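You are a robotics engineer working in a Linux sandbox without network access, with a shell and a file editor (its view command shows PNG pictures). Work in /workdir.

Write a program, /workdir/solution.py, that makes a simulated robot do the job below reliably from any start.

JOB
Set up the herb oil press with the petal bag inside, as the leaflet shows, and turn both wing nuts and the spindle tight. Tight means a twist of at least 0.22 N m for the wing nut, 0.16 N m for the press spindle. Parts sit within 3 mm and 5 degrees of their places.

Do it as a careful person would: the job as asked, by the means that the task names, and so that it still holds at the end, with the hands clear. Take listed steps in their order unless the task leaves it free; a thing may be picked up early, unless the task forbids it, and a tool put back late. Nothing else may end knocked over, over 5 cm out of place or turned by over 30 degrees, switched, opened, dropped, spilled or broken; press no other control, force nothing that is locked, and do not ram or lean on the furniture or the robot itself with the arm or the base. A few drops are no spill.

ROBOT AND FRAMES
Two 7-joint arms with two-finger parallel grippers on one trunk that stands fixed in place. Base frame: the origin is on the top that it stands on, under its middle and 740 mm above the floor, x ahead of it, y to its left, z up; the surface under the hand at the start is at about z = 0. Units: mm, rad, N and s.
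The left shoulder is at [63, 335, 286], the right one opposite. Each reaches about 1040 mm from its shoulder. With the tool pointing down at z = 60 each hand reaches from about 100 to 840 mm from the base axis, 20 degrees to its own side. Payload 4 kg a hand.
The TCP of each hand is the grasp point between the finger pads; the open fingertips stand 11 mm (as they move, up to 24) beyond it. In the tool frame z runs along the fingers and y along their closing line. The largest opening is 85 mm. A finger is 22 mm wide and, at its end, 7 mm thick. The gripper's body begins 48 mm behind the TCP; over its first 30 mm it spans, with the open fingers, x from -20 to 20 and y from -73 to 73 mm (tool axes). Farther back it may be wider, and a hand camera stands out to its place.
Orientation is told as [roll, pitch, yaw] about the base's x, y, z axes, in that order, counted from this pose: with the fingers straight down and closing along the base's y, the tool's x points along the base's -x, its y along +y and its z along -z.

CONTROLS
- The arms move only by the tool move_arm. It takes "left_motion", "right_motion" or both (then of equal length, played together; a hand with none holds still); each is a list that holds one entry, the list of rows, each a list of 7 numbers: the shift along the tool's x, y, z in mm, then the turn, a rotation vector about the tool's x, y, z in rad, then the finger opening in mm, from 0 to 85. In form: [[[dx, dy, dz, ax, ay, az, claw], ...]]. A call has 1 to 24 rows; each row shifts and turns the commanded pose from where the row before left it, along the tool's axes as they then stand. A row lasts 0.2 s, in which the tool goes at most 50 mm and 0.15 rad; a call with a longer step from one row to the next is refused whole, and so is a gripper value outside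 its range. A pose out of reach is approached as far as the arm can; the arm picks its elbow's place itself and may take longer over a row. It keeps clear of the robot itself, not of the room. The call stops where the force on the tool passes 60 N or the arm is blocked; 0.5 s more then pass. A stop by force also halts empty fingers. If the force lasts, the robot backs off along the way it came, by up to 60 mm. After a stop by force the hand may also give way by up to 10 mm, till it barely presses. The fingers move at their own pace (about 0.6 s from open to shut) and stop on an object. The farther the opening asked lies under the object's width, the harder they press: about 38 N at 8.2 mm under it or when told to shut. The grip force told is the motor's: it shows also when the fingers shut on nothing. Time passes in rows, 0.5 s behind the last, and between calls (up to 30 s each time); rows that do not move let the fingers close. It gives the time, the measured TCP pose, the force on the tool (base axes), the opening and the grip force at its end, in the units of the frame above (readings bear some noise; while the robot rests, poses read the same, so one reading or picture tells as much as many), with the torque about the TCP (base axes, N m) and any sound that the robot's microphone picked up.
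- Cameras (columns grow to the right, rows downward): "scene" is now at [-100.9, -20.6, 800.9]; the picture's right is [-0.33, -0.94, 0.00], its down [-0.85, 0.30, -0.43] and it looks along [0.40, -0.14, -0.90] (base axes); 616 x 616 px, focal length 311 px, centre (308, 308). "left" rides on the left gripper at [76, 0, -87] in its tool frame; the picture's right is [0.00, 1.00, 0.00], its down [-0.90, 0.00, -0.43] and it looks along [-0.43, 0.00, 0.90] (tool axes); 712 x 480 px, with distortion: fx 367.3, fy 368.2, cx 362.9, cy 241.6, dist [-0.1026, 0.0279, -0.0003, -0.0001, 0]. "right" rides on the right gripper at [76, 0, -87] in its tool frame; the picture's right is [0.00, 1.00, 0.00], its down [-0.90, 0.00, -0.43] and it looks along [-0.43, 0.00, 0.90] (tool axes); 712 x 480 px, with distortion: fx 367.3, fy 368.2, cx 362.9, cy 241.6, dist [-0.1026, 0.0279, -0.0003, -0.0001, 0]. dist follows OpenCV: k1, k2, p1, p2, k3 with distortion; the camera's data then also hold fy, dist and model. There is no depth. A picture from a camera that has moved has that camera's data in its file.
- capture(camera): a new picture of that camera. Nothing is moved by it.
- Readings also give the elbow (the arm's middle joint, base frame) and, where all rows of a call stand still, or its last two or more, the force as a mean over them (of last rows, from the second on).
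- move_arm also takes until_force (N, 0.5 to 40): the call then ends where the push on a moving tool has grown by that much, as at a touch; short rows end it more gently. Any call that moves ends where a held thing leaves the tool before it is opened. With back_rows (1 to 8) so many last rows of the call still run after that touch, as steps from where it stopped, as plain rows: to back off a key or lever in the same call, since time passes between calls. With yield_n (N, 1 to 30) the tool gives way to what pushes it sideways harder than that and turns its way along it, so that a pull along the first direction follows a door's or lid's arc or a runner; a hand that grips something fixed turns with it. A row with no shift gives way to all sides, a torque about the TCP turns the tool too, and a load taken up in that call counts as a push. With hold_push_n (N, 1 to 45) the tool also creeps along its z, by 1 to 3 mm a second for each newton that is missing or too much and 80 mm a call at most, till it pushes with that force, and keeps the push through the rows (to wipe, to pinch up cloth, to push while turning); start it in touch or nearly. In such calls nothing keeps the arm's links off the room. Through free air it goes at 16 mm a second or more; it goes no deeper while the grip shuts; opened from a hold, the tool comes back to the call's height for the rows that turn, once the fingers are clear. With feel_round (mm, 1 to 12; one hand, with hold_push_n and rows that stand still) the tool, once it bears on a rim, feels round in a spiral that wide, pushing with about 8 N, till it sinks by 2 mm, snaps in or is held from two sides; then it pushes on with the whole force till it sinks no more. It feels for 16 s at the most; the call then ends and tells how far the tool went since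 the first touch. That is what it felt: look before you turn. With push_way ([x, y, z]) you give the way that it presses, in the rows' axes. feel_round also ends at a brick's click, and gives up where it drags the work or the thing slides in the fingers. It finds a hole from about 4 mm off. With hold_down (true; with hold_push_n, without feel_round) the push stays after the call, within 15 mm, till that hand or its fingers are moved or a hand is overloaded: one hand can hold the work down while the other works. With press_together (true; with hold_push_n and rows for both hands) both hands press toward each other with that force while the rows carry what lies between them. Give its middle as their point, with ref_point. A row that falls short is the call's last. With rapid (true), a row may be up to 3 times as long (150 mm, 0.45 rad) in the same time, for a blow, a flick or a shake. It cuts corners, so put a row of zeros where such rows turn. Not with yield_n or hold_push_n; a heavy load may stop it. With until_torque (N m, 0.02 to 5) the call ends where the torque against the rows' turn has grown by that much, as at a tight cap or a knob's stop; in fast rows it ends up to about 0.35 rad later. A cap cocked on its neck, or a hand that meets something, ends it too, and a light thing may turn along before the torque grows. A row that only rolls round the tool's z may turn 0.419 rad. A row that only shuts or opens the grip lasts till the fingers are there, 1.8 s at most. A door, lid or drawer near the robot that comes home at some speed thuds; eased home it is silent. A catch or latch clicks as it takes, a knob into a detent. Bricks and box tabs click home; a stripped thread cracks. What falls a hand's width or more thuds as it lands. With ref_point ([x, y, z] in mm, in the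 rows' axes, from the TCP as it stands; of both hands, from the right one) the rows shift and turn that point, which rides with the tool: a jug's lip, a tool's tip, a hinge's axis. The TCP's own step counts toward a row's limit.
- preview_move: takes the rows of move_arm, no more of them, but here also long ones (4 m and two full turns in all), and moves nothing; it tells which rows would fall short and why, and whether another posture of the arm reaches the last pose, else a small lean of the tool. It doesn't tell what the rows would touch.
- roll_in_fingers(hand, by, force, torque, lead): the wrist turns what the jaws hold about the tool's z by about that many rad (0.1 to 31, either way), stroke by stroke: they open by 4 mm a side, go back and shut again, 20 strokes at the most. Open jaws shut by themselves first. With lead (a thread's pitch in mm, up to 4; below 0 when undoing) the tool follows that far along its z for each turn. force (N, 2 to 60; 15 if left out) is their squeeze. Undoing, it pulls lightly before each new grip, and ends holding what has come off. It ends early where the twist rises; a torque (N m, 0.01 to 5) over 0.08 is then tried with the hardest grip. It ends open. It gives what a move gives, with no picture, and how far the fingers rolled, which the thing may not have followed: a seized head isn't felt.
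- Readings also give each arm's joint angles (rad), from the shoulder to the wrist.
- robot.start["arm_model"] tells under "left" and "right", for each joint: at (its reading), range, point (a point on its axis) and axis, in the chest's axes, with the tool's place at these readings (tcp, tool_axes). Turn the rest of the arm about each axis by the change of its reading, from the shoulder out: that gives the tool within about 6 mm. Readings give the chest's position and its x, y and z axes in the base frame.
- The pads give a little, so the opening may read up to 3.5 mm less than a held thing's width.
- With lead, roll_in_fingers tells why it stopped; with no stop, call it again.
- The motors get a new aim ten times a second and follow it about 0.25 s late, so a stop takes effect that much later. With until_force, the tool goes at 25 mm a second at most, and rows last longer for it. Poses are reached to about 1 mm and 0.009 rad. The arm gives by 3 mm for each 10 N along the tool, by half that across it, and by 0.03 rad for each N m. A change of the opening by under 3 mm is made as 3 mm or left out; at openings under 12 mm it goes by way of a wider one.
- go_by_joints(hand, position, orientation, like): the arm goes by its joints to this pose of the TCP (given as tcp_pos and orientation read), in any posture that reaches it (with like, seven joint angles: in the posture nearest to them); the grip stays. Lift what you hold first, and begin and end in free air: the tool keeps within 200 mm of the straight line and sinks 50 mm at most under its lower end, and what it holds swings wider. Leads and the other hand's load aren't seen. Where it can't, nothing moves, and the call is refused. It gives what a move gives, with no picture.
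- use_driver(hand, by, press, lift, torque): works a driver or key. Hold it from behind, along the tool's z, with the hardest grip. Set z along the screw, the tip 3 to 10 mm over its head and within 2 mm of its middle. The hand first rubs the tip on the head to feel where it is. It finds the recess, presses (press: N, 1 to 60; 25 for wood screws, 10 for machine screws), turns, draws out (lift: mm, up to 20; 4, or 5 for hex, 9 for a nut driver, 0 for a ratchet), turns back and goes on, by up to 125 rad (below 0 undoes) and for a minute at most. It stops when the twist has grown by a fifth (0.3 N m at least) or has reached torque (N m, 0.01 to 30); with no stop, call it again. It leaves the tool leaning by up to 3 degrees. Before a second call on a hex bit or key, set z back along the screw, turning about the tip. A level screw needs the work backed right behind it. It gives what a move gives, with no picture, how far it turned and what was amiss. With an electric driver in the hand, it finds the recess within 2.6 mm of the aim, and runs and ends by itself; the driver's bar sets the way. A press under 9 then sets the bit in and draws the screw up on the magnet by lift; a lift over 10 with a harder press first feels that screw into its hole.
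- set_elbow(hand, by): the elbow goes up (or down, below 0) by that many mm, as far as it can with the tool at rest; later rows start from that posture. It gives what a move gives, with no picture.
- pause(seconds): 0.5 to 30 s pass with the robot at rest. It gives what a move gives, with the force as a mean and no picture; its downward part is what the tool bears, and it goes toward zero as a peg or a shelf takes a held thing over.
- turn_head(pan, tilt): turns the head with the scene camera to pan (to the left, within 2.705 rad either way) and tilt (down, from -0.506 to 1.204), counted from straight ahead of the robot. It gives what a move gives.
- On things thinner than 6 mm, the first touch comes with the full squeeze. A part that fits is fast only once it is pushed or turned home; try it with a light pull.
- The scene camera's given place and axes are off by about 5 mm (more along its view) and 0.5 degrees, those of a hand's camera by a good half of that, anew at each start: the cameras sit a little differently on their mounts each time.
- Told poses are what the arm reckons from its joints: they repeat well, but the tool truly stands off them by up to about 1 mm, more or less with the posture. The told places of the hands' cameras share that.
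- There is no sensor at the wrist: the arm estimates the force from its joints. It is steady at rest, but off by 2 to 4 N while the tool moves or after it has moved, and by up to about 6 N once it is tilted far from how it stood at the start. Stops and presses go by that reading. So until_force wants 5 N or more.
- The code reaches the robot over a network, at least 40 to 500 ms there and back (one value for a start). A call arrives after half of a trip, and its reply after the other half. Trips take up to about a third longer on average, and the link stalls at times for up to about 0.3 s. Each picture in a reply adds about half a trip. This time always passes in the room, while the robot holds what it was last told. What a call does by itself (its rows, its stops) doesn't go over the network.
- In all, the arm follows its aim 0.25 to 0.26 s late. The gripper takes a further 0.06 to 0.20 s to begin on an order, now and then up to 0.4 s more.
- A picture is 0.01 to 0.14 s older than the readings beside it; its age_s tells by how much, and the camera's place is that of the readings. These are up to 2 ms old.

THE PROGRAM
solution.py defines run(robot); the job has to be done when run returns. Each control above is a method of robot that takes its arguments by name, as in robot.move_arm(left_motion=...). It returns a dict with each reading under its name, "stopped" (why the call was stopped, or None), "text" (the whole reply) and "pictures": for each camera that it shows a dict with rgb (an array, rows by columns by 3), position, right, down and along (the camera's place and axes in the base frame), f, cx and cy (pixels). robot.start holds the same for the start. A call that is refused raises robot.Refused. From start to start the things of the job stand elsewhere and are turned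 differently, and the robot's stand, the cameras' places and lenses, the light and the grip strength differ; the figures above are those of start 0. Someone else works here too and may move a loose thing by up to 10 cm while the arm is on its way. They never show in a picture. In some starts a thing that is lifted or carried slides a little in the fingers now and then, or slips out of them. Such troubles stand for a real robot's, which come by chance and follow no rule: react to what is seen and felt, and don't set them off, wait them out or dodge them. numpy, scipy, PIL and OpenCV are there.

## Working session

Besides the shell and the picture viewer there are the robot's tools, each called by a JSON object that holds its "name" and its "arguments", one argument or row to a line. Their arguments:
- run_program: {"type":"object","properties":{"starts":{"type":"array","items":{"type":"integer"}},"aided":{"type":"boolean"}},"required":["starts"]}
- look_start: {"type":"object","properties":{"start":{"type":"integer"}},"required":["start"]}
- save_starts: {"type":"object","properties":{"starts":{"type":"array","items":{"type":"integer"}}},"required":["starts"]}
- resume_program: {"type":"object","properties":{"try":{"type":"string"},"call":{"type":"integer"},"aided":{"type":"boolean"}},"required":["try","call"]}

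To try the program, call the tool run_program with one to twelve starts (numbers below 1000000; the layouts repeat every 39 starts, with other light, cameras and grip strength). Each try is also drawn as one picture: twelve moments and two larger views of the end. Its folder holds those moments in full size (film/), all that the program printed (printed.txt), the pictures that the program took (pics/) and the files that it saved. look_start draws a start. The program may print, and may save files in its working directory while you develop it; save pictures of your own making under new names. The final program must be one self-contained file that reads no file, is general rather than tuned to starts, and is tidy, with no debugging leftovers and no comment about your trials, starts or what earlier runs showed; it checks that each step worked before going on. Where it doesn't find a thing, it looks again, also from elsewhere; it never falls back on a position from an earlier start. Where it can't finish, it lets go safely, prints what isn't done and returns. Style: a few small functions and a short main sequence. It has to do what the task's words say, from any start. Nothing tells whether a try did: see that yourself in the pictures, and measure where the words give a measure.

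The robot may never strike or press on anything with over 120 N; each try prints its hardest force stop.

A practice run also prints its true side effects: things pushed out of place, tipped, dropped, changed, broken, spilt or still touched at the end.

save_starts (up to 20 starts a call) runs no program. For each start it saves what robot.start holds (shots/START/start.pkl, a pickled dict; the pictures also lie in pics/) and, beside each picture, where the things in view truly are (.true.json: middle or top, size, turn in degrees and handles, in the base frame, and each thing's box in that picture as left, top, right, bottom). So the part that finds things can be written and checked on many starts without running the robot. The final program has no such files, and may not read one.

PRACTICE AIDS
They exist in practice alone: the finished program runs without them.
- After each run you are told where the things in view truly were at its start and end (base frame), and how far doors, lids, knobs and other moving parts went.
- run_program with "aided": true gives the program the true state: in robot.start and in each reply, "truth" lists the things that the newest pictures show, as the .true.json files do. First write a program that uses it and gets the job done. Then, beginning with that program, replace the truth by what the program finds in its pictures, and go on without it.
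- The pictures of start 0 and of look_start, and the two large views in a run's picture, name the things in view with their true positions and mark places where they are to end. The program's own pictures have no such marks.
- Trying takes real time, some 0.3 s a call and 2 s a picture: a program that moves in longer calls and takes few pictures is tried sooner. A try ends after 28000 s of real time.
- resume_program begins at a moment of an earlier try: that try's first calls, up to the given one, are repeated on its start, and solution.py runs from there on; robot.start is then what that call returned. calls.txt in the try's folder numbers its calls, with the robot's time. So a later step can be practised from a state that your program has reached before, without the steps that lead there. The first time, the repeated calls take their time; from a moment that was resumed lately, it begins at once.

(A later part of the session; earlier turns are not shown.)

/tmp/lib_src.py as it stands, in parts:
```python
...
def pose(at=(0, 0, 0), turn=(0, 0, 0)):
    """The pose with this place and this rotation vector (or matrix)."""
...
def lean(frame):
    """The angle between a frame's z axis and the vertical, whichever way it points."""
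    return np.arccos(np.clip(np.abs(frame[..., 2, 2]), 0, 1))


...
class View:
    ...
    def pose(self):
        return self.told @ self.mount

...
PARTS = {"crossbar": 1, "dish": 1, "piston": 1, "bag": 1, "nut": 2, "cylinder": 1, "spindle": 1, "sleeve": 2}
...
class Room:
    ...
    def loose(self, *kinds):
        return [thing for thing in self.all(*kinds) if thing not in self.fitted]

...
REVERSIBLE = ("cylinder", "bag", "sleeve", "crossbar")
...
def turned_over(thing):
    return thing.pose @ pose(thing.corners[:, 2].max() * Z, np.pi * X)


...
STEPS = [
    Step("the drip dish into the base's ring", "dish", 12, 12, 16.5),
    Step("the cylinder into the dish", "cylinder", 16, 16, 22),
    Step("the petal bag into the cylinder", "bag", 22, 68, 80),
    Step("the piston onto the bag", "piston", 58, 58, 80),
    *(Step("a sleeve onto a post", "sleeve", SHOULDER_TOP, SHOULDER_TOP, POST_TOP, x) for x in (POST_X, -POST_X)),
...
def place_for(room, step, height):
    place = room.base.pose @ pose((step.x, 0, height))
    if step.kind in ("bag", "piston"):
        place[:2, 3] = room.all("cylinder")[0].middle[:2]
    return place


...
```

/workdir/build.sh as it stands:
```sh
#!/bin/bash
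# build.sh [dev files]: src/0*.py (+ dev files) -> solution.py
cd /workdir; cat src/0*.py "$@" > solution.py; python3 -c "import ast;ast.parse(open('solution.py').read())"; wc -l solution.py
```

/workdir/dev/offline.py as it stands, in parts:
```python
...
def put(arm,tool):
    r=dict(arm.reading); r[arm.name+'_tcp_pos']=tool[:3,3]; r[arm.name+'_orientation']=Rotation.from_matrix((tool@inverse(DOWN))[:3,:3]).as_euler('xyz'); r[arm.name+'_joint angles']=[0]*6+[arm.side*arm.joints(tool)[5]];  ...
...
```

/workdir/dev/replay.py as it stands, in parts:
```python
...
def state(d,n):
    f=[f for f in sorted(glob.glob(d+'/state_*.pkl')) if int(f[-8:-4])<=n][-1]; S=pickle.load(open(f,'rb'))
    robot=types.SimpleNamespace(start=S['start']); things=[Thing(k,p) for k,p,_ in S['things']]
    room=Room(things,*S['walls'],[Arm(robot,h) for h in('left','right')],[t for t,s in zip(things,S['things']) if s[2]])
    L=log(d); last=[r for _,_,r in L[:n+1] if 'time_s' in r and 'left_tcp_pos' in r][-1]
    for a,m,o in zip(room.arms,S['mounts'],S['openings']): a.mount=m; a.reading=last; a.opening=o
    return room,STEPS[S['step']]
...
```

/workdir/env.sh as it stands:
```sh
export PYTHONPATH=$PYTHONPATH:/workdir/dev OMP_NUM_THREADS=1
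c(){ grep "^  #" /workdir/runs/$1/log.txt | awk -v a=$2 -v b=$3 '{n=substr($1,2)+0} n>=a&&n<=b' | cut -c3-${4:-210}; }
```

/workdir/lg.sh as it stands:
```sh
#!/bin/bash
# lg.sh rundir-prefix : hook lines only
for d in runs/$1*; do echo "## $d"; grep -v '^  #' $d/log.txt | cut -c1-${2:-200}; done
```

```bash
cd /workdir; cat src/05_job.py
```

```text
# ---------------------------------------------------------------- finding things

def views_round(room, arm, centre, height, aside, rolls):
    """Pictures from above a place, with the hand rolled to several sides of it."""
    heading, views = np.arctan2(*(centre - arm.shoulder)[1::-1]) + np.pi, []
    arm.opening = WIDE_OPEN
    for roll in rolls:
        tool = pose((*centre[:2], height), (heading + roll) * Z) @ DOWN @ pose(aside * X)
        if arm.reaches(tool) and np.min(room.gaps(arm, tool, hand_spheres(WIDE_OPEN))) > 15:
            room.go(arm, tool)
            views.append(arm.look())
    return views


def overview(room, centre):
    return views_round(room, nearest_arm(room, centre), centre, 313, 60, (-2.1, 0, 2.1))


def head_view(robot, pan=0.0):
    robot.turn_head(pan=pan, tilt=1.1)
    return View(robot.capture(camera="scene")["pictures"]["scene"])


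def get_ready(robot, arms):
    """Finds the table, the base and the boards, and how the hands' cameras truly sit; then the parts."""
    for arm in arms:
        arm.unfold()
    for pan in (0.0, 0.3, -0.3):
        room = read_scene(head_view(robot, pan))
        room.arms, first_guess, views = arms, room.base.pose, []
        room.things += [Thing("column", pose((*place[:2], 0))) for place in (0 * Z, *(arm.shoulder for arm in arms))]
        for arm, board in zip(arms, sorted(room.all("board"), key=lambda board: -board.middle[1])):
            views += overview(room, board.middle + 50 * X)
            if not calibrate(views_round(room, arm, room.base.middle, 200, 0, (2.25, 0.75, -0.75, -2.25)), room.base):
                break
        else:
            for thing in room.all("board", "leaflet"):
                thing.pose = pose((room.base.pose - first_guess)[:3, 3]) @ thing.pose
            find_fixtures(views, room)
            identify(room, views)
            return room
    raise Trouble("the press base was not found")


def find_base(room):
    """Makes sure of the base's place, and looks for it with the head if it is not there."""
    for span in (12, 30):
        arm = nearest_arm(room, room.base.middle)
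        views = views_round(room, arm, room.base.middle, 260, 0, (-1.2, 1.2))
        base = refit(room.base, views, room, span)
        if support(base, views, room.obstacles(room.base)) > 0.55:
            return room.relocate(room.base, base.pose)
        room.go(arm, arm.home)
        seen = read_scene(head_view(arm.robot)).base.pose
        room.relocate(room.base, max(spins(seen, 2), key=lambda frame: frame[:3, 0] @ room.base.pose[:3, 0]))
    raise Trouble("the press base is not to be found any more")


def look_again(room, kind, hints):
    """Looks for parts that are not where they were: about the hints and the boards, then all over the table."""
    inside = np.array([(220, room.right + 200, 0), (room.back - 220, room.left - 200, 0)])
    rounds = [[*hints, *(board.middle + 50 * X for board in room.all("board"))],
              [room.base.middle], grid(inside[:, 0], np.linspace(*inside[:, 1], 4), [0])]
    views = []
    for centres in rounds:
        for centre in sorted(np.clip(centres, *inside), key=lambda centre: -centre[1]):
            views += overview(room, centre)
        for thing in room.loose(*PARTS):
            near = nearest_views(views, thing.middle, room)
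            if not (near and convincing(refit(thing, near, room, 3), near, room, 1, thing)):
                room.things.remove(thing)
        identify(room, views)
        if room.loose(kind):
            return
    raise Trouble(f"no {kind} is to be seen")


def inspect(room, arm, thing):
    """Looks at a thing from two sides and fits it closely."""
    views, arm.opening = [], WIDE_OPEN
    for _ in range(2):
        room.go(arm, viewpoint(room, arm, thing, views))
        views.append(arm.look())
    frame = fit_closely(thing, views, room) if thing.kind in PARTS else refit(thing, views, room, 6, UPRIGHT).pose
    if not convincing(thing.at(frame), views, room, 0.85, thing):
        raise Trouble(f"the {thing.kind} is not where it was")
    thing.pose = frame
    return views


# ---------------------------------------------------------------- picking up and putting down

def holding(arm):
    return arm.load is not None and arm.read("opening") > arm.opening + 1.5


def pick(room, load, views):
    arm, thing = load.arm, load.thing
    thing.pose, arm.opening = load.origin, load.opening
    room.go(arm, backed(thing.pose @ load.grasp, APPROACH))
    last = arm.look()
    if not convincing(refit(thing, [last], room, 3, UPRIGHT), [last], room, 0.7, thing):
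        raise Trouble(f"the {thing.kind} has been moved")
    thing.pose = refine(thing, thing.pose, [*views, last], room.obstacles(thing), FREE if lean(thing.pose) > 1e-3 else UPRIGHT)
    goal = thing.pose @ load.grasp
    arm.straight(backed(goal, 25))
    arm.move(line(arm.tool, goal, 5), until_force=8)
    if apart(arm.tool, goal) > 4:
        raise Trouble(f"something is in the way of the {thing.kind}")
    arm.settle(goal)
    width = arm.grip(load.hold.width - load.hold.squeeze)
    if abs(width - load.hold.width) > 3 + load.hold.width / 25 + 2 * (load.hold.steepest < 0):
        raise Trouble(f"the fingers did not get the {thing.kind}")
    off = (inverse(goal) @ arm.tool)[:3, 3] * (1, 0, 1)
    arm.load = replace(load, origin=thing.pose, grasp=load.grasp @ pose(off), opening=width)
    arm.straight(raised(arm.tool, APPROACH), 12)


def check_grasp(room, arm, view):
    """Sees whether the held thing has slid or tilted between the pads, and corrects the grasp."""
    load, tool = arm.load, arm.tool
    if not holding(arm):
        raise Trouble(f"the {load.thing.kind} has slipped out of the fingers")
    thing, others, pads = load.thing, room.obstacles(load.thing), tool @ pose((fingertip(load.opening) - 10) * Z)
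    thing.pose = tool @ inverse(load.grasp)
    slides = grid(np.arange(-12, 13, 1.5), [0], np.arange(-6, 25, 1.5)) @ tool[:3, :3].T
    freedom = np.array([(*tool[:3, 0], 0, 0, 0), (*tool[:3, 2], 0, 0, 0), (0, 0, 0, *tool[:3, 1])])
    fits = [thing]
    for tilts, twists in (([0], freedom[:2]), (np.linspace(-1.1, 1.1, 23), freedom)):
        turns = np.array([pads @ pose(turn=tilt * Y) @ inverse(pads) @ thing.pose for tilt in tilts])
        fits.append(best_fit(thing, [(0, thing.pose), *best_frames(thing, turns, slides, [view], others, 1, 4)], [view], others, twists))
    kept, slid, tilted = (merit(fit, [view], room, thing) for fit in fits)
    if max(slid, tilted) > max(kept / 0.7, 0):
        before, thing.pose = thing.pose, fits[1 if slid > 0.85 * tilted else 2].pose
        load.grasp = inverse(thing.pose) @ tool
        if np.linalg.norm(rotation(inverse(before) @ thing.pose)) > 0.12:
            raise Trouble(f"the {thing.kind} has tilted in the fingers")


PROBES = sorted(grid(np.arange(-4, 5, 2), np.arange(-4, 5, 2), [0]), key=np.linalg.norm)[:13]


def sink(arm, goal, step):
    """Goes straight down to a goal till the held thing bears on something; tells how far above the goal that is."""
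    above = raised(goal, arm.tool[2, 3] - goal[2, 3] + 1)
    arm.move([above] * (apart(above, arm.tool) > 1.3) + line(above, goal, step), until_force=6)
    if not holding(arm):
        raise Trouble(f"the {arm.load.thing.kind} has slipped out of the fingers")
    return arm.tool[2, 3] - goal[2, 3]


def lower(room, arm, place, mouth):
    """Lowers the held thing till it rests; where it catches at the mouth that lies above the place, tries round about."""
    load = arm.load
    for probe in [0 * Z, *PROBES] if mouth else [0 * Z] * 3:
        goal = pose(probe) @ place @ load.grasp
        arm.straight(raised(goal, max(arm.tool[2, 3] - goal[2, 3], mouth + 4)), 15)
        if sink(arm, raised(goal, mouth + 4), 5) < 2.5:
            arm.settle(raised(goal, mouth + 4), inverse(load.grasp)[:3, 3])
            for nudge in PROBES[:5]:
                short = sink(arm, pose(nudge / 2 - 4 * Z) @ goal, 3 + 2 * (mouth > 50)) - 4
                if not 2 < short < mouth - 4:
                    break
            if short < (max(2.5, mouth / 3) if mouth else 5):
                return
        arm.straight(raised(arm.tool, max(goal[2, 3] + mouth - arm.tool[2, 3], 0) + 8), 10)
        check_grasp(room, arm, arm.look())
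    raise Trouble(f"the {load.thing.kind} does not go in")


def release(arm):
    load = arm.load
    load.thing.pose, arm.load = arm.tool @ inverse(load.grasp), None
    arm.grip(load.hold.width + 10)


def withdraw(arm):
    arm.straight(backed(arm.tool, APPROACH), 15)


def set_down(room, arm, place):
    mouth = HOLDER_TOP * (apart(place, room.all("holder")[0].pose) < 8)
    room.go(arm, raised(place @ arm.load.grasp, mouth + HOVER))
    check_grasp(room, arm, arm.look())
    lower(room, arm, place, mouth)
    release(arm)
    withdraw(arm)


def resting_places(room, thing, frame, purpose):
    """Where a thing that lay at a frame may be put down: the poses, their costs, and the height to come from."""
    if (purpose, thing.kind) == ("stand", "spindle"):
        return spins(room.all("holder")[0].pose), 0, HOLDER_TOP + HOVER
    return *free_places(room, thing, attitude_for(thing, frame, purpose)), HOVER


def put_aside(room, arm):
    """Puts the held thing down on free ground, on its foot if that can be done."""
    load = arm.load
    load.thing.pose = arm.tool @ inverse(load.grasp)
    arm.straight(raised(arm.tool, max(1, POST_TOP + 25 - moved(load.thing.pose, load.thing.corners)[:, 2].min())), 15)
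    for frame, purpose in ((load.origin, "stand"), (load.origin, "shift"), (load.thing.pose, "shift")):
        cost, place = best_place(room, load, *resting_places(room, load.thing, frame, purpose))
        if np.isfinite(cost):
            return set_down(room, arm, place)


def let_go(room, arm):
    """Frees a hand after a trouble: what it still holds is put aside, or else let go where it comes to rest."""
    for _ in range(3):
        if holding(arm):
            with suppress(Trouble):
                put_aside(room, arm)
    if holding(arm):
        arm.move(line(arm.tool, raised(arm.tool, 25 - arm.tool[2, 3]), 5), until_force=6)
    if arm.load:
        release(arm)
    arm.grip(max(arm.opening, arm.read("opening") + 8))
    arm.move(line(arm.tool, backed(arm.tool, APPROACH * (arm.tool[2, 3] < 200)), 15))


# ---------------------------------------------------------------- the steps of the leaflet

@dataclass
class Step:
    """A part and the heights of its foot: at the end, where it is lowered to, and where it meets what takes it."""
    name: str
    kind: str
    seat: float
    rest: float
    mouth: float
    x: float = 0.0
    pitch: float = 0.0


STEPS = [
    Step("the drip dish into the base's ring", "dish", 12, 12, 16.5),
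    Step("the cylinder into the dish", "cylinder", 16, 16, 22),
    Step("the petal bag into the cylinder", "bag", 22, 68, 80),
    Step("the piston onto the bag", "piston", 58, 58, 80),
    *(Step("a sleeve onto a post", "sleeve", SHOULDER_TOP, SHOULDER_TOP, POST_TOP, x) for x in (POST_X, -POST_X)),
    Step("the crossbar onto the sleeves", "crossbar", 111, 111, POST_TOP),
    *(Step("a wing nut onto a post, tight", "nut", 124.5, 131.5, POST_TOP, x, 1.25) for x in (POST_X, -POST_X)),
    Step("the spindle into the crossbar, tight", "spindle", 104.5, 120.5, 125, 0, 4),
]


def place_for(room, step, height):
    place = room.base.pose @ pose((step.x, 0, height))
    if step.kind in ("bag", "piston"):
        place[:2, 3] = room.all("cylinder")[0].middle[:2]
    return place


def in_press(room, thing, step, highest):
    """Whether a part stands straight on a step's axis, between its seat and a height; the bag has more play."""
    local, play = inverse(place_for(room, step, 0)) @ thing.pose, 3 if step.kind == "bag" else 1
    x, y, z = moved(local, [thing.centre])[0] - thing.centre
    return np.hypot(x, y) < 2 + play and step.seat - 3 < z < highest + 3 and local[2, 2] > np.cos(0.08 * play)


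@dataclass
class Move:
    """A part's next move: into the press ("fit"), onto its foot ("stand"), or as it lies to a better place ("shift")."""
    purpose: str
    cost: float
    load: Load
    place: np.ndarray


DETOURS = {"fit": 0, "stand": 6, "shift": 18}      # about what the moves cost that have to follow


def plan_move(room, thing, step, purpose):
    if all(prism.round for prism in thing.prisms):
        thing.pose = thing.pose @ pose(turn=level_bearing(thing.pose) * Z)
    if purpose == "fit":
        targets = spins(place_for(room, step, step.rest), 2 if thing.kind == "crossbar" else 24), 0, step.mouth - step.rest + HOVER
    else:
        targets = resting_places(room, thing, thing.pose, purpose)
    cost, load, place = best_plan(room, thing, purpose, *targets)
    shifts = sum(count for (*_, tried), count in room.tried.items() if tried == purpose == "shift")
    return Move(purpose, cost + DETOURS[purpose] + 2 * shifts, load, place)


def next_move(room, things, step):
    """The best move for one of these things; if none can be grasped, one that takes a neighbour out of the way."""
    best = Move("", np.inf, None, None)
    for purpose, thing in product(DETOURS, things):
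        if best.cost > DETOURS[purpose] + 7:
            best = min(best, plan_move(room, thing, step, purpose), key=lambda move: move.cost)
    for other in sorted(room.loose(*PARTS), key=lambda other: apart(other.pose, things[0].pose)):
        if not best.load and other not in things and np.linalg.norm(other.middle - things[0].middle) < other.radius + 80:
            best = plan_move(room, other, step, "shift")
    if not best.load:
        raise Trouble(f"the {step.kind} cannot be grasped")
    return best


def sight_base(room, view):
    """Corrects the base's place by a picture from just above it."""
    base = refit(room.base, [view], room, 6, UPRIGHT)
    if not convincing(base, [view], room, 0.85, room.base):
        raise Trouble("the press base has been moved")
    room.relocate(room.base, base.pose)


def confirm(room, arm, thing, step, height):
    """Draws the hand back and sees whether a part stands in the press at a height; if not, finds out how it stands."""
    withdraw(arm)
    place, others = place_for(room, step, height), room.obstacles(thing)
    thing.pose = place @ pose(turn=rotation(inverse(place) @ thing.pose)[2] * Z)
    view = arm.look()
    sight_base(room, view)
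    place = place_for(room, step, height)
    guesses = best_frames(thing, spins(place, 36 if step.pitch else 2), grid((-1, 0, 1), (-1, 0, 1), [0]), [view], others, 1, 2)
    fit = best_fit(thing, guesses, [view], others, FLAT)
    if convincing(fit, [view], room, 0.85, thing) and in_press(room, fit, step, height):
        thing.pose = fit.pose
    else:
        inspect(room, arm, thing)


def start_thread(arm, axis, pitch):
    """Gives a gripped wing nut or spindle a first stroke about its axis, with a light push."""
    grasp = inverse(axis) @ arm.tool
    arm.move([axis @ pose(-(1 + pitch * angle / (2 * np.pi)) * Z, -angle * Z) @ grasp for angle in np.linspace(0, 1.3, 11)],
             until_torque=STROKE_TWIST)


def put_in(room, arm, step, place):
    """Lowers the held part into the press; the spindle's thread is started before it is let go."""
    load, mouth, spin = arm.load, step.mouth - step.rest, inverse(place_for(room, step, step.rest)) @ place
    room.go(arm, raised(place @ load.grasp, mouth + HOVER))
    view = arm.look()
    check_grasp(room, arm, view)
    sight_base(room, view)
    lower(room, arm, place_for(room, step, step.rest) @ spin, mouth)
    if step.kind == "spindle":
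        start_thread(arm, arm.tool @ inverse(load.grasp), step.pitch)
    release(arm)
    confirm(room, arm, load.thing, step, step.rest if step.pitch else step.seat)


def bring(room, step):
    """Makes one move with a part that a step needs."""
    if not room.loose(step.kind):
        raise Trouble(f"no {step.kind} was seen")
    move = next_move(room, room.loose(step.kind), step)
    arm, thing = move.load.arm, move.load.thing
    if (move.purpose, thing.kind) == ("stand", "spindle"):
        inspect(room, arm, room.all("holder")[0])
    views = inspect(room, arm, thing)
    move = next_move(room, [thing], step) if thing.kind == step.kind else plan_move(room, thing, step, "shift")
    if not move.load or move.load.thing is not thing:
        return
    arm = move.load.arm
    room.tried[arm, move.load.hold.width, move.purpose] += 1
    pick(room, move.load, views)
    if move.purpose == "fit":
        put_in(room, arm, step, move.place)
    else:
        set_down(room, arm, move.place)


# ---------------------------------------------------------------- turning tight

STROKE = (-1.7, 1.6)            # the last joint's angles between which the fingers drive a wing nut
NUT_LOOSE, NUT_CLEAR = 21, 48   # openings: round the hub without pinching it, and clear of the wings
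STROKE_TWIST, NUT_TWIST, SPINDLE_TWIST = 0.33, 0.42, 0.25      # well above what is asked, since the torque is only estimated


def twist_rises(arm):
    """Goes on in small steps from where a stroke met resistance; tells whether the nut is tight."""
    for _ in range(16):
        if arm.read("torque")[2] > NUT_TWIST:
            return True
        arm.roll(0.035)
    return False


def turn_nut(arm, hold, pitch):
    """Starts a wing nut in a firm grip, then drives it by its wings, half a turn at a time, till it is tight."""
    if abs(arm.grip(hold.width - hold.squeeze) - hold.width) > 3:
        raise Trouble("the fingers did not get the wing nut's hub")
    start_thread(arm, arm.tool @ DOWN, pitch)
    arm.grip(NUT_LOOSE)
    for _ in range(24):
        if arm.roll(max(0.05, STROKE[1] - arm.present_joints()[5]), until_torque=STROKE_TWIST) and twist_rises(arm):
            arm.opening = NUT_LOOSE + 13
            return arm.roll(-0.5)
        if arm.present_joints()[5] > STROKE[1] - 0.1:
            arm.opening = NUT_CLEAR
            arm.roll(STROKE[0] - STROKE[1], then=NUT_LOOSE)
    raise Trouble("the wing nut does not get tight")


def turn_spindle(arm, pitch):
    for _ in range(6):
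        stopped = arm.call("roll_in_fingers", hand=arm.name, by=12.5, force=10, torque=SPINDLE_TWIST, lead=pitch)
        arm.opening = float(arm.read("opening"))
        if stopped and "torque" in stopped:
            return
        if stopped:
            break
    raise Trouble("the spindle does not get tight")


def tighten(room, thing, step):
    """Takes a started wing nut or spindle between the fingers, from straight above, and turns it tight."""
    hold = HOLDS[thing.kind][0]
    at = place_for(room, step, 0)[:3, 3] * (1, 1, 0) + (thing.pose[2, 3] + hold.low + fingertip(hold.width)) * Z
    heading = np.arctan2(thing.pose[1, 0], thing.pose[0, 0]) - np.pi / 2
    tools = np.array([pose(at, (heading + bearing) * Z) @ DOWN for bearing in hold.bearings or np.arange(12) * np.pi / 6])
    arms = [arm for arm in room.arms if arm.reaches(tools).any()]
    if not arms:
        raise Trouble(f"the {thing.kind} is out of reach")
    arm = min(arms, key=lambda arm: apart(arm.tool, tools[0]))
    tool = tools[np.abs(arm.joints(tools)[:, 5] + 0.7).argmin()]
    arm.opening = hold.width + 12
    room.go(arm, backed(tool, 30))
    arm.move(line(arm.tool, tool, 5), until_force=8)
    if apart(arm.tool, tool) > 4:
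        raise Trouble(f"something is in the way of the {thing.kind}")
    arm.settle(tool)
    if thing.kind == "nut":
        turn_nut(arm, hold, step.pitch)
    else:
        turn_spindle(arm, step.pitch)
    confirm(room, arm, thing, step, step.seat)


# ---------------------------------------------------------------- the job

def advance(room, step):
    """Does the next thing that a step needs; tells whether the step is done."""
    highest = step.rest if step.pitch else step.seat
    thing = next((thing for thing in room.loose(step.kind) if in_press(room, thing, step, highest)), None)
    if thing is None:
        bring(room, step)
        return False
    if step.pitch:
        tighten(room, thing, step)
    if in_press(room, thing, step, step.seat):
        room.fitted.append(thing)
    return thing in room.fitted


def recover(room, step):
    hints = [arm.tool[:3, 3] for arm in room.arms if apart(arm.tool, arm.home) > 30]
    for arm in room.arms:
        let_go(room, arm)
    find_base(room)
    look_again(room, step.kind, hints)


def carry_out(room, step):
    room.tried.clear()
    troubles = []
    for _ in range(14):
        try:
            if troubles and troubles[-1]:
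                recover(room, step)
            if advance(room, step):
                return
            troubles.append(None)
        except Trouble as trouble:
            troubles.append(trouble)
            if sum(map(bool, troubles)) > 6:
                raise
    raise Trouble(f"the {step.kind} does not stay in its place")


def clear_hands(room):
    for arm in room.arms:
        with suppress(Trouble):
            let_go(room, arm)
            room.go(arm, arm.home)


def run(robot):
    room, open_steps = None, list(STEPS)
    try:
        room = get_ready(robot, [Arm(robot, name) for name in ("left", "right")])
        while open_steps:
            carry_out(room, open_steps[0])
            open_steps.pop(0)
        print("The press is set up; both wing nuts and the spindle are tight.")
    except Trouble as trouble:
        print(f"Stopped because {trouble}. Not done: {'; '.join(step.name for step in open_steps)}.")
    if room:
        clear_hands(room)
```

```bash
cd /workdir; cat dev/hooks.py dev/survey.py dev/replay.py dev/offline.py dev/ed.py; cat /tmp/t10.py /tmp/all10.sh
```

```text
import sys, time, traceback, pickle, builtins; sys.path.insert(0,'/workdir/dev')
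from harness import Log, print as say
from data import KIND
cv2.setNumThreads(1)
np.set_printoptions(precision=1,suppress=True,linewidth=200)
G=globals(); R=[None]; ROOM=[None]
def vs(thing,frame=None):
    tr=[t for t in R[0].truth or [] if KIND.get(t['name'])==thing.kind]; th=thing if frame is None else thing.at(frame)
    tilt=np.degrees(np.arccos(np.clip(th.pose[2,2],-1,1)))
    if not tr: return f'{th.middle} t{tilt:.0f}'
    t=min(tr,key=lambda t:np.linalg.norm(th.middle-t['centre']))
    return f"{th.middle.round()} err{th.middle-t['centre']} t{tilt:.0f}/{t['tilt']:.0f}"
def hook(name,after=None,before=None):
    f=G[name]
    def g(*a,**k):
        t=time.process_time(); b=before(*a,**k) if before else None
        r=f(*a,**k)
        try:
            m=after(r,b,*a,**k) if after else ''
            if m is not None: say(f'{name} #{R[0].n} {m} [{time.process_time()-t:.0f}s]')
        except Exception: say(traceback.format_exc())
        return r
    G[name]=g
def ready(room,b,*a):
    ROOM[0]=room
    return ' '.join(f'{t.kind[:3]}{t.middle.round().astype(int)}' for t in room.loose(*PARTS))+' mounts '+str([np.r_[a.mount[:3,3],np.degrees(rotation(a.mount))] for a in room.arms])
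hook('get_ready',ready)
hook('next_move',lambda m,b,*a: f"{m.load.thing.kind} {m.purpose} {m.cost:.0f} {m.load.arm.name} w{m.load.hold.width}/{m.load.opening} tilt {np.degrees(lean(m.load.origin@m.load.grasp)):.0f}>{np.degrees(lean(m.place@m.load.grasp)):.0f} to {m.place[:3,3].round()}")
hook('inspect',lambda v,b,room,arm,th: f'{th.kind} {vs(th)} moved {np.linalg.norm(b-th.middle):.1f} sup {support(th,v,room.obstacles(th)):.2f}',lambda room,arm,th: th.middle)
hook('pick',lambda r,b,room,load,v: f'op {load.arm.load.opening} {vs(load.thing,load.arm.tool@inverse(load.arm.load.grasp))}')
hook('check_grasp',lambda r,b,room,arm,v: f'{vs(arm.load.thing)} sup {support(arm.load.thing,[v],room.obstacles(arm.load.thing)):.2f}'+(f' SLID {(inverse(b)@arm.load.grasp)[:3,3]} {np.degrees(rotation(inverse(b)@arm.load.grasp))}' if b is not arm.load.grasp else ''),lambda room,arm,v: arm.load.grasp)
hook('sight_base',lambda r,b,room,v: f'{vs(room.base)} by {room.base.middle-b} sup {support(room.base,[v],room.obstacles(room.base)):.2f}',lambda room,v: room.base.middle)
hook('lower',lambda r,b,room,arm,place,mouth: f'calls {R[0].n-b} off {(arm.tool@inverse(arm.load.grasp))[:3,3]-place[:3,3]} F{arm.read("force")} {vs(arm.load.thing,arm.tool@inverse(arm.load.grasp))}',lambda *a: R[0].n)
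hook('confirm',lambda r,b,room,arm,th,step,h: f'{vs(th)} local {(inverse(place_for(room,step,h))@th.pose)[:3,3]}')
hook('turn_nut',lambda r,b,*a: f'calls {R[0].n-b}',lambda *a: R[0].n)
hook('put_aside',lambda r,b,*a: '')
hook('twist_rises',lambda r,b,arm: f'{r} calls {R[0].n-b} T {arm.read("torque")[2]:.2f}',lambda arm: R[0].n)
hook('turn_spindle',lambda r,b,arm,p: f'calls {R[0].n-b}',lambda *a: R[0].n)
hook('look_again',lambda r,b,room,*a: ' '.join(f'{t.kind[:3]}{t.middle.round().astype(int)}' for t in room.loose(*PARTS)))
hook('find_base',lambda r,b,room: vs(room.base))
def dump(room,step):
    pickle.dump(dict(n=R[0].n,step=STEPS.index(step),things=[(t.kind,t.pose,t in room.fitted) for t in room.things],walls=(room.back,room.right,room.left),mounts=[a.mount for a in room.arms],openings=[a.opening for a in room.arms],start={k:v for k,v in R[0].start.items() if k!='pictures'}),open(f'state_{R[0].n:04d}.pkl','wb'))
hook('advance',lambda *a: None,dump)
hook('carry_out',lambda r,b,room,step: f"==== {step.kind} done t={R[0].last['time_s']} real={time.time()-R[0].t0:.0f}")
_init=Trouble.__init__
def _told(self,*a):
    _init(self,*a); say(f'TROUBLE #{R[0].n}: {a[0]} @',' < '.join(f.name for f in traceback.extract_stack()[-2:-12:-1] if f.name not in ('g','run','<module>'))[:90])
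Trouble.__init__=_told
_run=run
def run(robot):
    R[0]=Log(robot)
    try: _run(R[0])
    except Exception: say(traceback.format_exc()); builtins.print('CRASH',traceback.format_exc()[-300:])

_go=get_ready
def run(robot):
    R[0]=Log(robot)
    try:
        room=get_ready(R[0],[Arm(R[0],n) for n in('left','right')]); dump(room,STEPS[0])
        say('SURVEY',' '.join(f'{t.kind[:3]}{vs(t).split("err")[-1]}' for t in room.loose(*PARTS)))
    except Exception: say(traceback.format_exc()); builtins.print('CRASH',traceback.format_exc()[-300:])
"""dev: pictures and room states of a hooked run"""
import sys,pickle,types,glob; sys.path.insert(0,'/workdir/dev')
from lib import *
def state(d,n):
    f=[f for f in sorted(glob.glob(d+'/state_*.pkl')) if int(f[-8:-4])<=n][-1]; S=pickle.load(open(f,'rb'))
    robot=types.SimpleNamespace(start=S['start']); things=[Thing(k,p) for k,p,_ in S['things']]
    room=Room(things,*S['walls'],[Arm(robot,h) for h in('left','right')],[t for t,s in zip(things,S['things']) if s[2]])
    L=log(d); last=[r for _,_,r in L[:n+1] if 'time_s' in r and 'left_tcp_pos' in r][-1]
    for a,m,o in zip(room.arms,S['mounts'],S['openings']): a.mount=m; a.reading=last; a.opening=o
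    return room,STEPS[S['step']]
_cache={}
def view(d,n,room):
    """the view of call n (a capture)"""
    if d not in _cache: _cache[d]=log(d)
    L=_cache[d]; caps=[i for i,l in enumerate(L) if l[0]=='capture']; assert n in caps,[c for c in caps if abs(c-n)<9]
    files=[f for f in sorted(glob.glob(d+'/pics/*.png'),key=lambda f:int(f.split('/')[-1].split('_')[0])) if '/000_' not in f]
    cam=L[n][1]['camera']; p=dict(L[n][2]['pictures'][cam]); p['rgb']=cv2.imread(files[caps.index(n)])[...,::-1].copy()
    if cam=='scene': return View(p)
    r=[r for _,_,r in L[:n] if 'left_tcp_pos' in r][-1]; a=[a for a in room.arms if a.name==cam][0]
    v=View(p,a.mount,hand_model(tool_of(r,cam),r[cam+'_opening'])); v.truth=L[n][2].get('truth'); v.tool=tool_of(r,cam); return v
def captures(d,a,b):
    if d not in _cache: _cache[d]=log(d)
    return [i for i,l in enumerate(_cache[d]) if l[0]=='capture' and a<=i<=b]
import sys,pickle,types; sys.path.insert(0,'/workdir/dev')
from lib import *
import lib
fits={**pickle.load(open('/tmp/fits0.pkl','rb')),**pickle.load(open('/tmp/fits1.pkl','rb'))}
def put(arm,tool):
    r=dict(arm.reading); r[arm.name+'_tcp_pos']=tool[:3,3]; r[arm.name+'_orientation']=Rotation.from_matrix((tool@inverse(DOWN))[:3,:3]).as_euler('xyz'); r[arm.name+'_joint angles']=[0]*6+[arm.side*arm.joints(tool)[5]]; arm.reading=r
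def room_of(n,upto=0):
    d=[d for d in fits if d.endswith(f'start{n}')][0]
    L=log(d); robot=types.SimpleNamespace(start=L[0][2]); things=[Thing(*t) for t in fits[d][1]]; by=things[0].pose[1,3]
    room=Room(things,things[0].pose[0,3]+400,by-590,by+590,[Arm(robot,h) for h in('left','right')])
    for t in room.loose(*PARTS):
        if t.kind in REVERSIBLE and t.pose[2,2]<0: t.pose=turned_over(t)
        if lean(t.pose)<.2 and t.pose[2,2]>0: t.pose=pose(t.middle,np.arctan2(t.pose[1,0],t.pose[0,0])*Z)@pose(-t.centre)
    for step in STEPS[:upto]:
        th=room.loose(step.kind)[0]; th.pose=place_for(room,step,step.seat); room.fitted.append(th)
    for a in room.arms: put(a,a.home)
    return room
import glob
def _f(old):
    fs=[f for f in sorted(glob.glob('/workdir/src/0*.py'))+['/workdir/dev/hooks.py'] if old in open(f).read()]
    assert len(fs)==1,(fs,old[:70]); return fs[0],open(fs[0]).read()
def sub(old,new):
    f,s=_f(old); assert s.count(old)==1,(s.count(old),old[:70]); open(f,'w').write(s.replace(old,new))
def between(a,b,new):
    f,s=_f(a); assert s.count(a)==1,a; i=s.index(a); j=s.index(b,i+1) if b else len(s); open(f,'w').write(s[:i]+new+s[j:])
from offline import *
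import os
for n in [int(x) for x in sys.argv[1:]]:
    room=room_of(n); o=str(n); t0=time.time(); worst=0; room.things+=[]
    for step in STEPS:
        w=f' | {step.kind[:3]}'; odd=False; room.tried.clear()
        for i in range(3):
            for a in room.arms: put(a,a.home); a.load=None
            stage='p'
            try:
                t1=time.time(); m=next_move(room,room.loose(step.kind),step); purpose,cost,ld,place=m.purpose,m.cost-DETOURS[m.purpose],m.load,m.place; th=ld.thing; w+=f' {np.degrees(np.arccos(th.pose[2,2])):.0f}:'*(i==0); worst=max(worst,time.time()-t1); a=ld.arm; th.pose=ld.origin; tool=th.pose@ld.grasp
                w+=f" {'' if purpose=='fit' else purpose[:2]}{a.name[0].upper()}{np.degrees(lean(tool)):.0f}>{np.degrees(lean(place@ld.grasp)):.0f}"+('n' if ld.opening<ld.hold.width+9 else '')+(f'({cost:.0f})')
                odd|=purpose!='fit' or cost>10 or lean(th.pose)>.5; stage='v'
                v=viewpoint(room,a,th,[]); put(a,v); a.opening=ld.opening; stage='a'; room.way(a,backed(tool,45)); put(a,raised(tool,45)); a.load=ld; a.opening=ld.hold.width; stage='c'
                room.way(a,raised(place@ld.grasp,30+(step.mouth-step.rest)*(purpose=='fit')+28*(purpose=='stand' and th.kind=='spindle')))
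            except Trouble as e: w+=f' !!{stage}:{e}'; purpose='fit'; odd=True; th=room.loose(step.kind)[0]
            if purpose=='fit': break
            th.pose=place
        th.pose=place_for(room,step,step.seat); room.fitted.append(th); o+=w*bool(odd)
    print(o.replace('0>0',''),f'{time.time()-t0:.0f}s {worst:.0f}',flush=True)
. /workdir/env.sh; python3 /tmp/t10.py 0 1 2 3 4 5 6 > /tmp/o0 2>&1 & python3 /tmp/t10.py 9 12 14 16 18 19 21 27 > /tmp/o1 2>&1; wait; cat /tmp/o0 /tmp/o1
```

```bash
cd /workdir; (./lg.sh 023 420; ./lg.sh 024 420) | grep "^##\|SURVEY\|TROU"
```

```text
## runs/023_start10
SURVEY cro[ 0.5 -0.7  0.3] t5/5 dis[ 0.7 -1.1  0.4] t8/0 pis[ 0.7  0.2 -0.7] t16/16 bag[ 0.4 -0.4  0.1] t1/0 nut[ 0.  -0.1  1.3] t91/90 nut[ 0.4 -2.  -1.6] t1/0 cyl[ 0.8 -1.   0.7] t0/0 spi[-0.1 -0.4  0.2] t78/75 sle[-0.9 -0.7 -0.2] t0/0 sle[-0.6 -1.9 -0.3] t0/0
## runs/023_start11
SURVEY cro[0.3 0.7 1.3] t6/0 dis[-0.9  1.8 -3.7] t4/0 pis[ 1.   1.5 -0.3] t23/23 bag[-0.1  0.7 -0.5] t1/0 nut[0.2 0.3 0.7] t89/90 nut[-0.5 -0.   0.7] t87/90 cyl[-0.  -0.   0.7] t0/0 spi[2.9 1.9 2. ] t78/69 sle[ 0.5  0.3 -0.2] t1/0 sle[ 0.1  0.3 -0.4] t93/90
## runs/023_start13
SURVEY cro[0.4 1.4 0.4] t1/0 dis[ 0.3 -0.1  1.5] t4/0 pis[ 1.1  0.3 -1.3] t16/17 bag[ 0.8  0.4 -1.2] t1/0 nut[-0.1  1.6  2.9] t88/90 nut[0.7 1.9 1.2] t90/90 cyl[ 0.9  0.3 -0.6] t0/0 spi[ 0.1  0.8 -0.1] t76/75 sle[0.1 1.2 0.9] t0/0 sle[-0.   0.9  0.5] t0/0
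## runs/023_start15
SURVEY cro[-0.6 -2.1  0. ] t2/0 dis[ 1.4 -1.6  0.4] t2/0 pis[ 1.2 -2.  -0.8] t0/0 bag[ 1.5 -1.7 -0.6] t1/0 nut[-0.5 -1.6 -0.9] t1/0 nut[-0.5 -1.9 -1. ] t1/0 cyl[ 1.1 -1.5 -0.5] t0/0 spi[ 0.3 -2.2  0.4] t76/75 sle[ 0.1 -2.1 -0.1] t0/0 sle[ 0.1 -1.8  0. ] t0/0
## runs/023_start17
SURVEY cro[0.8 0.2 0. ] t2/0 dis[ 1.2 -0.1  2.6] t4/0 pis[ 0.9  0.7 -0.1] t0/0 bag[ 1.5 -1.7  2.2] t19/0 nut[ 0.9 -0.3  0.3] t91/90 nut[ 0.9  0.2 -0.3] t1/0 cyl[0.9 0.3 0.2] t0/0 spi[-1.1 -0.8 -0.1] t70/67 sle[ 0.9 -0.   0.7] t0/0 sle[1.6 0.  0.1] t92/90
## runs/023_start20
SURVEY cro[-0.1  0.7 -0.6] t2/0 dis[ 0.1 -0.  -0.3] t7/0 pis[ 1.9 -0.7 -0.9] t1/0 bag[1.6 0.2 1.1] t18/0 nut[0.3 0.7 0.9] t92/90 nut[0.5 0.8 0.7] t90/90 spi[0.6 1.7 0.1] t70/67 sle[0.6 0.4 0.6] t0/0 sle[0.6 1.5 0.1] t0/0
## runs/023_start24
SURVEY cro[ 1.3 -0.8 -1.2] t17/17 dis[ 0.8 -0.3  1.3] t2/0 pis[-0.3  0.4 -0.1] t0/0 bag[0.5 0.5 0.2] t1/0 nut[1.8 0.9 0.2] t88/90 nut[ 0.8  0.8 -1.9] t0/0 cyl[-1.  -1.2 -4. ] t1/0 spi[ 1.1 -0.3 -1.1] t73/75 sle[ 0.9 -0.5 -0.3] t0/0 sle[ 0.7  0.4 -0.3] t0/0
## runs/023_start25
SURVEY cro[0.2 0.2 0.4] t5/5 dis[ 0.4  0.3 -3.1] t3/0 pis[-0.4 -0.6  0.2] t0/0 bag[ 0.8 -0.2 -0.3] t1/0 nut[ 0.9 -0.4  1.4] t93/90 nut[-0.3  0.4 -0.7] t0/0 cyl[-0.3  0.   0.8] t0/0 spi[ 1.6 -4.7 -2.3] t8/0 sle[-0.1 -0.4  0.3] t0/0 sle[ 1.3  0.3 -1. ] t90/90
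## runs/023_start26
SURVEY cro[-1.3 -1.4  2. ] t9/9 dis[ 2.   0.2 -4.2] t3/0 pis[ 1.1  0.1 -0.3] t0/0 bag[0.5 1.4 0.5] t101/78 nut[-0.3 -1.2  2.7] t93/90 cyl[ 1.4 -0.1 -0.1] t0/0 spi[-1.5 -2.8  0.4] t85/83 sle[-0.6 -1.7  1.9] t0/0 sle[-0.2 -1.   3. ] t1/0
## runs/023_start7
SURVEY cro[-0.5 -1.   0.7] t3/0 dis[ 0.6 -1.1  1. ] t2/0 pis[ 0.3  0.  -0.5] t21/21 bag[-0.4 -0.3  0.4] t2/0 nut[-1.  -0.8  1.3] t88/90 nut[-0.9 -1.   1.5] t90/90 cyl[-0.4 -0.7  0.6] t0/0 spi[-0.9 -2.1 -1.3] t74/75 sle[-0.8 -0.8  0.2] t0/0 sle[-1.5 -0.9  0.4] t0/0
## runs/023_start8
SURVEY cro[ 0.6  0.8 -0.6] t0/0 dis[-0.1  0.4  1.4] t3/0 pis[-0.9  1.1  0.4] t0/0 bag[ 0.   1.7 -0.3] t1/0 nut[0.5 1.3 0.6] t90/90 nut[ 0.7  1.  -1.2] t0/0 cyl[-0.9  2.  -4.1] t2/0 spi[1.8 1.3 0.2] t93/94 sle[0.7 0.7 0.4] t0/0 sle[ 1.1  0.4 -0.6] t90/90
## runs/024_start28
SURVEY cro[ 0.2  0.6 -0.1] t4/5 dis[ 0.5  1.2 -3.5] t3/0 pis[ 0.1 -0.1 -0.6] t1/0 bag[1.5 1.4 2.8] t22/0 nut[-0.1  0.9 -0.2] t1/0 nut[0.  0.3 0.1] t0/0 cyl[0.1 0.4 0.5] t0/0 spi[1.9 0.5 2.4] t80/75 sle[-0.8  0.7  0.5] t89/90 sle[0.1 0.  1. ] t0/0
## runs/024_start29
SURVEY cro[-0.4 -0.9 -0.8] t1/0 dis[-0.4 -0.4  0.5] t9/0 pis[ 0.1 -0.1 -0.2] t1/0 bag[-0.2 -0.9 -1.2] t2/0 nut[-0.2 -0.7  1.6] t88/90 nut[-0.3 -0.4  1.2] t88/90 cyl[-0.4 -0.5  0.6] t0/0 spi[ 0.6 -0.6  0.8] t78/75 sle[-0.4 -0.8  1.2] t1/0 sle[-0.7 -0.8  0.3] t0/0
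## runs/024_start30
SURVEY cro[-1.4 -0.8 -3.1] t7/19 dis[-0.   0.2 -5.1] t2/0 pis[-0.3 -0.4 -0.8] t16/17 bag[-0.3  0.  -1.1] t1/0 nut[ 0.1 -0.8  0.3] t91/90 nut[-1.6  0.3 -2.2] t1/0 cyl[-0.4  0.  -0.2] t0/0 spi[ 0.8 -0.1  0.3] t76/75 sle[-0.8  0.4 -1. ] t91/90 sle[-1.1  0.4 -0.5] t0/0
## runs/024_start31
SURVEY cro[-0.1 -1.7 -0. ] t13/13 dis[-0.5 -0.2 -0.9] t7/0 pis[ 0.5 -1.4  0.3] t1/0 bag[ 1.  -0.6 -0.2] t1/0 nut[-1.4 -2.  -0.2] t93/90 nut[-1.4 -2.8 -0.6] t0/0 cyl[ 1.  -0.8  0.3] t0/0 spi[-0.3  0.  -4.5] t68/67 sle[-1.3 -1.5  0.6] t0/0 sle[-1.3 -0.7 -1. ] t0/0
## runs/024_start32
SURVEY cro[-0.8  0.  -1.2] t0/0 dis[-0.9 -1.  -0.4] t7/0 pis[-0.5  0.2  0. ] t1/0 bag[-0.7  0.5 -0.2] t1/0 nut[-1.   0.7 -0.8] t2/0 nut[-0.8  0.1 -0. ] t90/90 cyl[-0.8 -1.2  0.2] t0/0 spi[ 3.6 -3.  -0.5] t79/75 sle[-0.3  0.1  1.1] t0/0 sle[-0.5 -0.2  0. ] t1/0
## runs/024_start33
SURVEY cro[-0.8  0.3 -0. ] t0/0 dis[-0.1 -0.3  0.4] t2/0 pis[ 0.6 -1.  -0.2] t0/0 bag[ 0.2 -0.2 -0.3] t1/0 nut[-1.7  1.  -0.5] t90/90 nut[-1.3  0.4  1.2] t92/90 cyl[ 0.5 -0.5  0.2] t0/0 spi[-2.2  0.9  0.6] t90/83 sle[-1.2  0.2  0.4] t0/0 sle[-1.8  0.5  0.4] t0/0
## runs/024_start34
SURVEY cro[ 0.5 -0.5 -0.8] t5/5 dis[-0.4  0.2  0.4] t2/0 pis[ 0.5 -0.1 -0.3] t1/0 bag[-0.3  0.4 -0.5] t2/0 nut[-0.4 -0.9  1. ] t89/90 nut[-0.1 -0.7 -1.1] t1/0 cyl[-0.5  2.2 -4.4] t2/0 spi[-0.7  1.2 -0.1] t76/75 sle[ 0.1 -0.1  0.2] t0/0 sle[-0.8  0.3  0.2] t0/0
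## runs/024_start36
SURVEY cro[ 0.6 -0.5  0.2] t12/13 dis[ 1.   0.5 -0.6] t6/0 pis[ 0.7 -0.6 -0.1] t0/0 bag[ 0.6 -0.8  0.8] t19/21 nut[0.1 0.3 1.2] t90/90 nut[ 0.9  1.4 -1.7] t1/0 cyl[ 0.7 -0.3 -0. ] t0/0 spi[ 2.7 -0.3  1.9] t72/67 sle[ 2.2 -0.8  0.2] t1/0 sle[ 2.3 -0.1 -0.3] t0/0
## runs/024_start37
SURVEY cro[ 0.6 -0.9 -0.5] t1/0 dis[0.8 0.4 0.3] t8/0 pis[ 1.1 -0.4  0.1] t1/0 bag[ 1.2 -0.2  0.4] t1/0 nut[ 1.3 -0.5  1. ] t89/90 nut[ 1.2 -1.3  1.4] t88/90 cyl[ 1.6 -0.6  0.1] t0/0 spi[ 2.1 -2.2 -0.8] t75/75 sle[ 1.1 -0.4  0. ] t0/0 sle[ 1.9 -0.4  0.1] t0/0
## runs/024_start38
SURVEY cro[ 0.6 -1.3 -0.2] t4/0 dis[ 0.6 -0.4 -3.1] t2/0 pis[ 0.1 -0.9  0.3] t0/0 bag[ 0.4 -1.5  0.2] t77/78 nut[-1.  -1.5  0.4] t92/90 nut[ 0.2 -2.1 -1.4] t3/0 cyl[ 0.  -1.1  0.6] t0/0 spi[-1.  -1.2 -1.4] t87/83 sle[-1.  -0.2  0.8] t0/0 sle[-1.  -1.3 -0.6] t1/0
```

```bash
cd /workdir; . ./env.sh; ./build.sh; cat dev/lib.py | head -60; cat >> dev/offline.py <<'EOF'
import glob as _glob, replay as _replay
_old_room_of=room_of
def room_of(n,upto=0):
    ds=sorted(_glob.glob(f'/workdir/runs/02[1-4]_start{n}'))
    if not ds or n in (1,4,27): return _old_room_of(n,upto)
    d=ds[-1]; first=int(sorted(_glob.glob(d+'/state_*.pkl'))[0][-8:-4])
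    room,_=_replay.state(d,first)
    for t in room.loose(*PARTS):
        if t.kind in REVERSIBLE and t.pose[2,2]<0: t.pose=turned_over(t)
        if lean(t.pose)<(.07 if t.kind=='crossbar' else .2 if t.kind!='bag' else .45) and t.pose[2,2]>0: t.pose=pose(t.middle,np.arctan2(t.pose[1,0],t.pose[0,0])*Z)@pose(-t.centre)
    for step in STEPS[:upto]:
        th=room.loose(step.kind)[0]; th.pose=place_for(room,step,step.seat); room.fitted.append(th)
    for a in room.arms: put(a,a.home)
    return room
EOF
sed -i 's/    for step in STEPS:/    for step in STEPS:\n        if not room.loose(step.kind): o+=" MISSING "+step.kind; room.things.append(Thing(step.kind,room.base.pose@pose((step.x,0,step.seat)))); room.fitted.append(room.things[-1]); continue/' /tmp/t10.py
(python3 /tmp/t10.py 7 8 10 11 13 15 17 20 22 23 24 25 > /tmp/o0 2>&1 & python3 /tmp/t10.py 26 28 29 30 31 32 33 34 35 36 37 38 > /tmp/o1 2>&1; wait; cat /tmp/o0 /tmp/o1)
```

```text
1637 solution.py
"""dev: the program's sources as a module, plus drawing"""
import glob,sys,time
sys.path.insert(0,'/workdir/dev')
exec(compile(''.join(open(f).read() for f in sorted(glob.glob('/workdir/src/0*.py'))),'/tmp/lib_src.py','exec'))
open('/tmp/lib_src.py','w').write(''.join(open(f).read() for f in sorted(glob.glob('/workdir/src/0*.py'))))
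from data import load,surveys,log
np.set_printoptions(precision=2,suppress=True,linewidth=200); cv2.setNumThreads(1)
def tool_of(r,h): return pose(r[h+'_tcp_pos'],Rotation.from_euler('xyz',r[h+'_orientation']).as_matrix())@DOWN
def views_of(shots,mounts):
    return [View(s['picture'],mounts.get(s['camera']),None if s['camera']=='scene' else hand_model(tool_of(s['reading'],s['camera']),s['reading'][s['camera']+'_opening'])) for s in shots]
def draw(view,things,focus=None,size=300,others=(),label='',half=None):
    if focus is None: s=1; c=view.size/2; W,H=view.size
    else:
        c=view.project(focus.middle); h=half or np.linalg.norm(view.slopes(focus.middle),2)*focus.radius*1.15; s=size/2/h; W=H=size
    M=np.array([[s,0,W/2-s*c[0]],[0,s,H/2-s*c[1]]]); im=cv2.warpAffine(view.rgb[...,::-1].copy(),M,(int(W),int(H)),flags=cv2.INTER_CUBIC)
    im=(255*(np.clip(im,0,255)/255.)**.75).astype('u1')
    for t in things:
        P,n,w=seen_edges(t,t.pose[None],view,[o for o in others if o is not t])
        for p in view.project(P[w>0])@M[:,:2].T+M[:,2]: cv2.circle(im,(int(p[0]*4),int(p[1]*4)),3,(255,0,255),-1,cv2.LINE_AA,2)
    cv2.putText(im,label,(2,12),0,.42,(0,0,0),3);cv2.putText(im,label,(2,12),0,.42,(0,255,255),1)
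    return im
def sheet(ims,cols,out='/workdir/v/a.png'):
    ims=list(ims); H=max(i.shape[0] for i in ims);W=max(i.shape[1] for i in ims)
    ims=[cv2.copyMakeBorder(i,0,H-i.shape[0],0,W-i.shape[1],0) for i in ims]
    while len(ims)%cols: ims.append(ims[0]*0)
    cv2.imwrite(out,np.vstack([np.hstack(ims[i:i+cols]) for i in range(0,len(ims),cols)]))
Still running in the background as job /tmp/bash_jobs.1000/5c8a135987f9 (pid 6341).
```

```bash
cat /tmp/o0 /tmp/o1
```

```text
7 | nut 88: stR28>60(20) R(4) | nut 90: shRn(12) stR38>52(17) R(5) | spi 74: stR17>68(13) R(2) 68s 26
8 | sle 90: shR8>7(13) stR38>52(19) R(4) | nut 90: shR17>17(16) stL45>45(14) R(5) | spi 93: stR50>45n(21) R(2) 67s 17
10 | nut 91: shR6>6(13) stR45>45(16) R(5) | spi 78: stR33>45(10) R(2) 34s 9
11 | dis 0: R8>8(12) !!c:the right arm has no clear way | sle 87: stR27>60(21) L(4) | nut 87: shR5>8(14) stR45>45(18) R(4) | nut 89: shR8>8(14) stL38>52(17) L(4) | spi 78: stR24>60(16) R(2) 81s 23
13 | nut 88: stR43>45(15) R(5) | nut 90: stR30>60(20) R(4) | spi 76: stR18>68(18) R(2) 40s 7
15 | spi 76: stR46>30(7) R(2) 24s 5
17 | sle 88: R64>30n(19) | nut 91: stR46>45(15) R(7) | spi 70: stR42>30(8) R(2) 39s 8
20 MISSING cylinder | nut 92: stR39>52(19) R(6) | nut 90: shR17>17(20) stL45>45(15) L(5) | spi 70: stR40>30(6) R(2) 38s 5
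22 | cro !!p:the crossbar cannot be grasped | nut 90: shR7>7(10) stL45>45(13) L(5) 37s 9
23 | bag 72: L57>15(8) | sle 90: stR30>60(19) R(4) | sle 90: shR8>8(12) stR45>45(16) R(4) | nut 89: shR8>8(12) stR45>45(18) R(4) | nut 89: shR14>15(12) stR45>45(15) R(5) | spi 77: stR35>45n(14) R(2) 117s 29
24 | nut 88: stR36>52(22) R(5) | spi 73: stR31>45(11) R(2) 32s 10
25 | sle 90: shL19>19(20) stL45>45(14) L(5) | nut 93: shR5>8(11) stL45>45(14) L(5) 48s 11
26 | bag 79: stL27>52(17) R(2) | nut 93: stR41>52(19) R(4) MISSING nut | spi 85: shR2>11(9) stR42>30(8) R(2) 48s 15
28 | sle 89: stR23>68(20) R(4) | spi 80: stR21>68(16) R(2) 38s 14
29 | nut 88: shR2>0(11) stL45>45(14) L(8) | nut 88: shR3>1(12) stR45>45(17) R(4) | spi 78: stR20>68(15) R(2) 49s 11
30 | sle 89: stR37>52(20) R(5) | nut 91: shR7>7(13) stL45>45(14) R(6) | spi 76: stR41>38(11) R(2) 54s 12
31 | nut 93: stR48>45(17) R(5) | spi 68: stR22>53n(19) R(2) 34s 5
32 | nut 90: shR5>5(11) stR45>45(13) R(5) | spi 79: stR31>53(11) R(2) 39s 7
33 | nut 92: shR2>0(10) stR38>52(17) R(5) | nut 90: shR10>10(13) stL45>45(14) R(4) | spi 90: stR28>68(14) R(2) 55s 16
34 | nut 89: shR1>0(11) stR45>45(17) R(5) | spi 76: stR35>45(12) R(2) 42s 11
35 20s 3
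36 | nut 90: stR30>60(21) R(5) | spi 72: stR19>60(16) R(2) 37s 13
37 | nut 89: stR29>60(22) R(5) | nut 88: stR20>68(22) R(4) | spi 75: stR33>45(17) R(2) 65s 19
38 | bag 77: stL60>45(15) L(2) | nut 92: shR2>0(11) stR38>52(19) R(4) | spi 87: shR20>4(8) stR27>45(9) R(2) 49s 13
```

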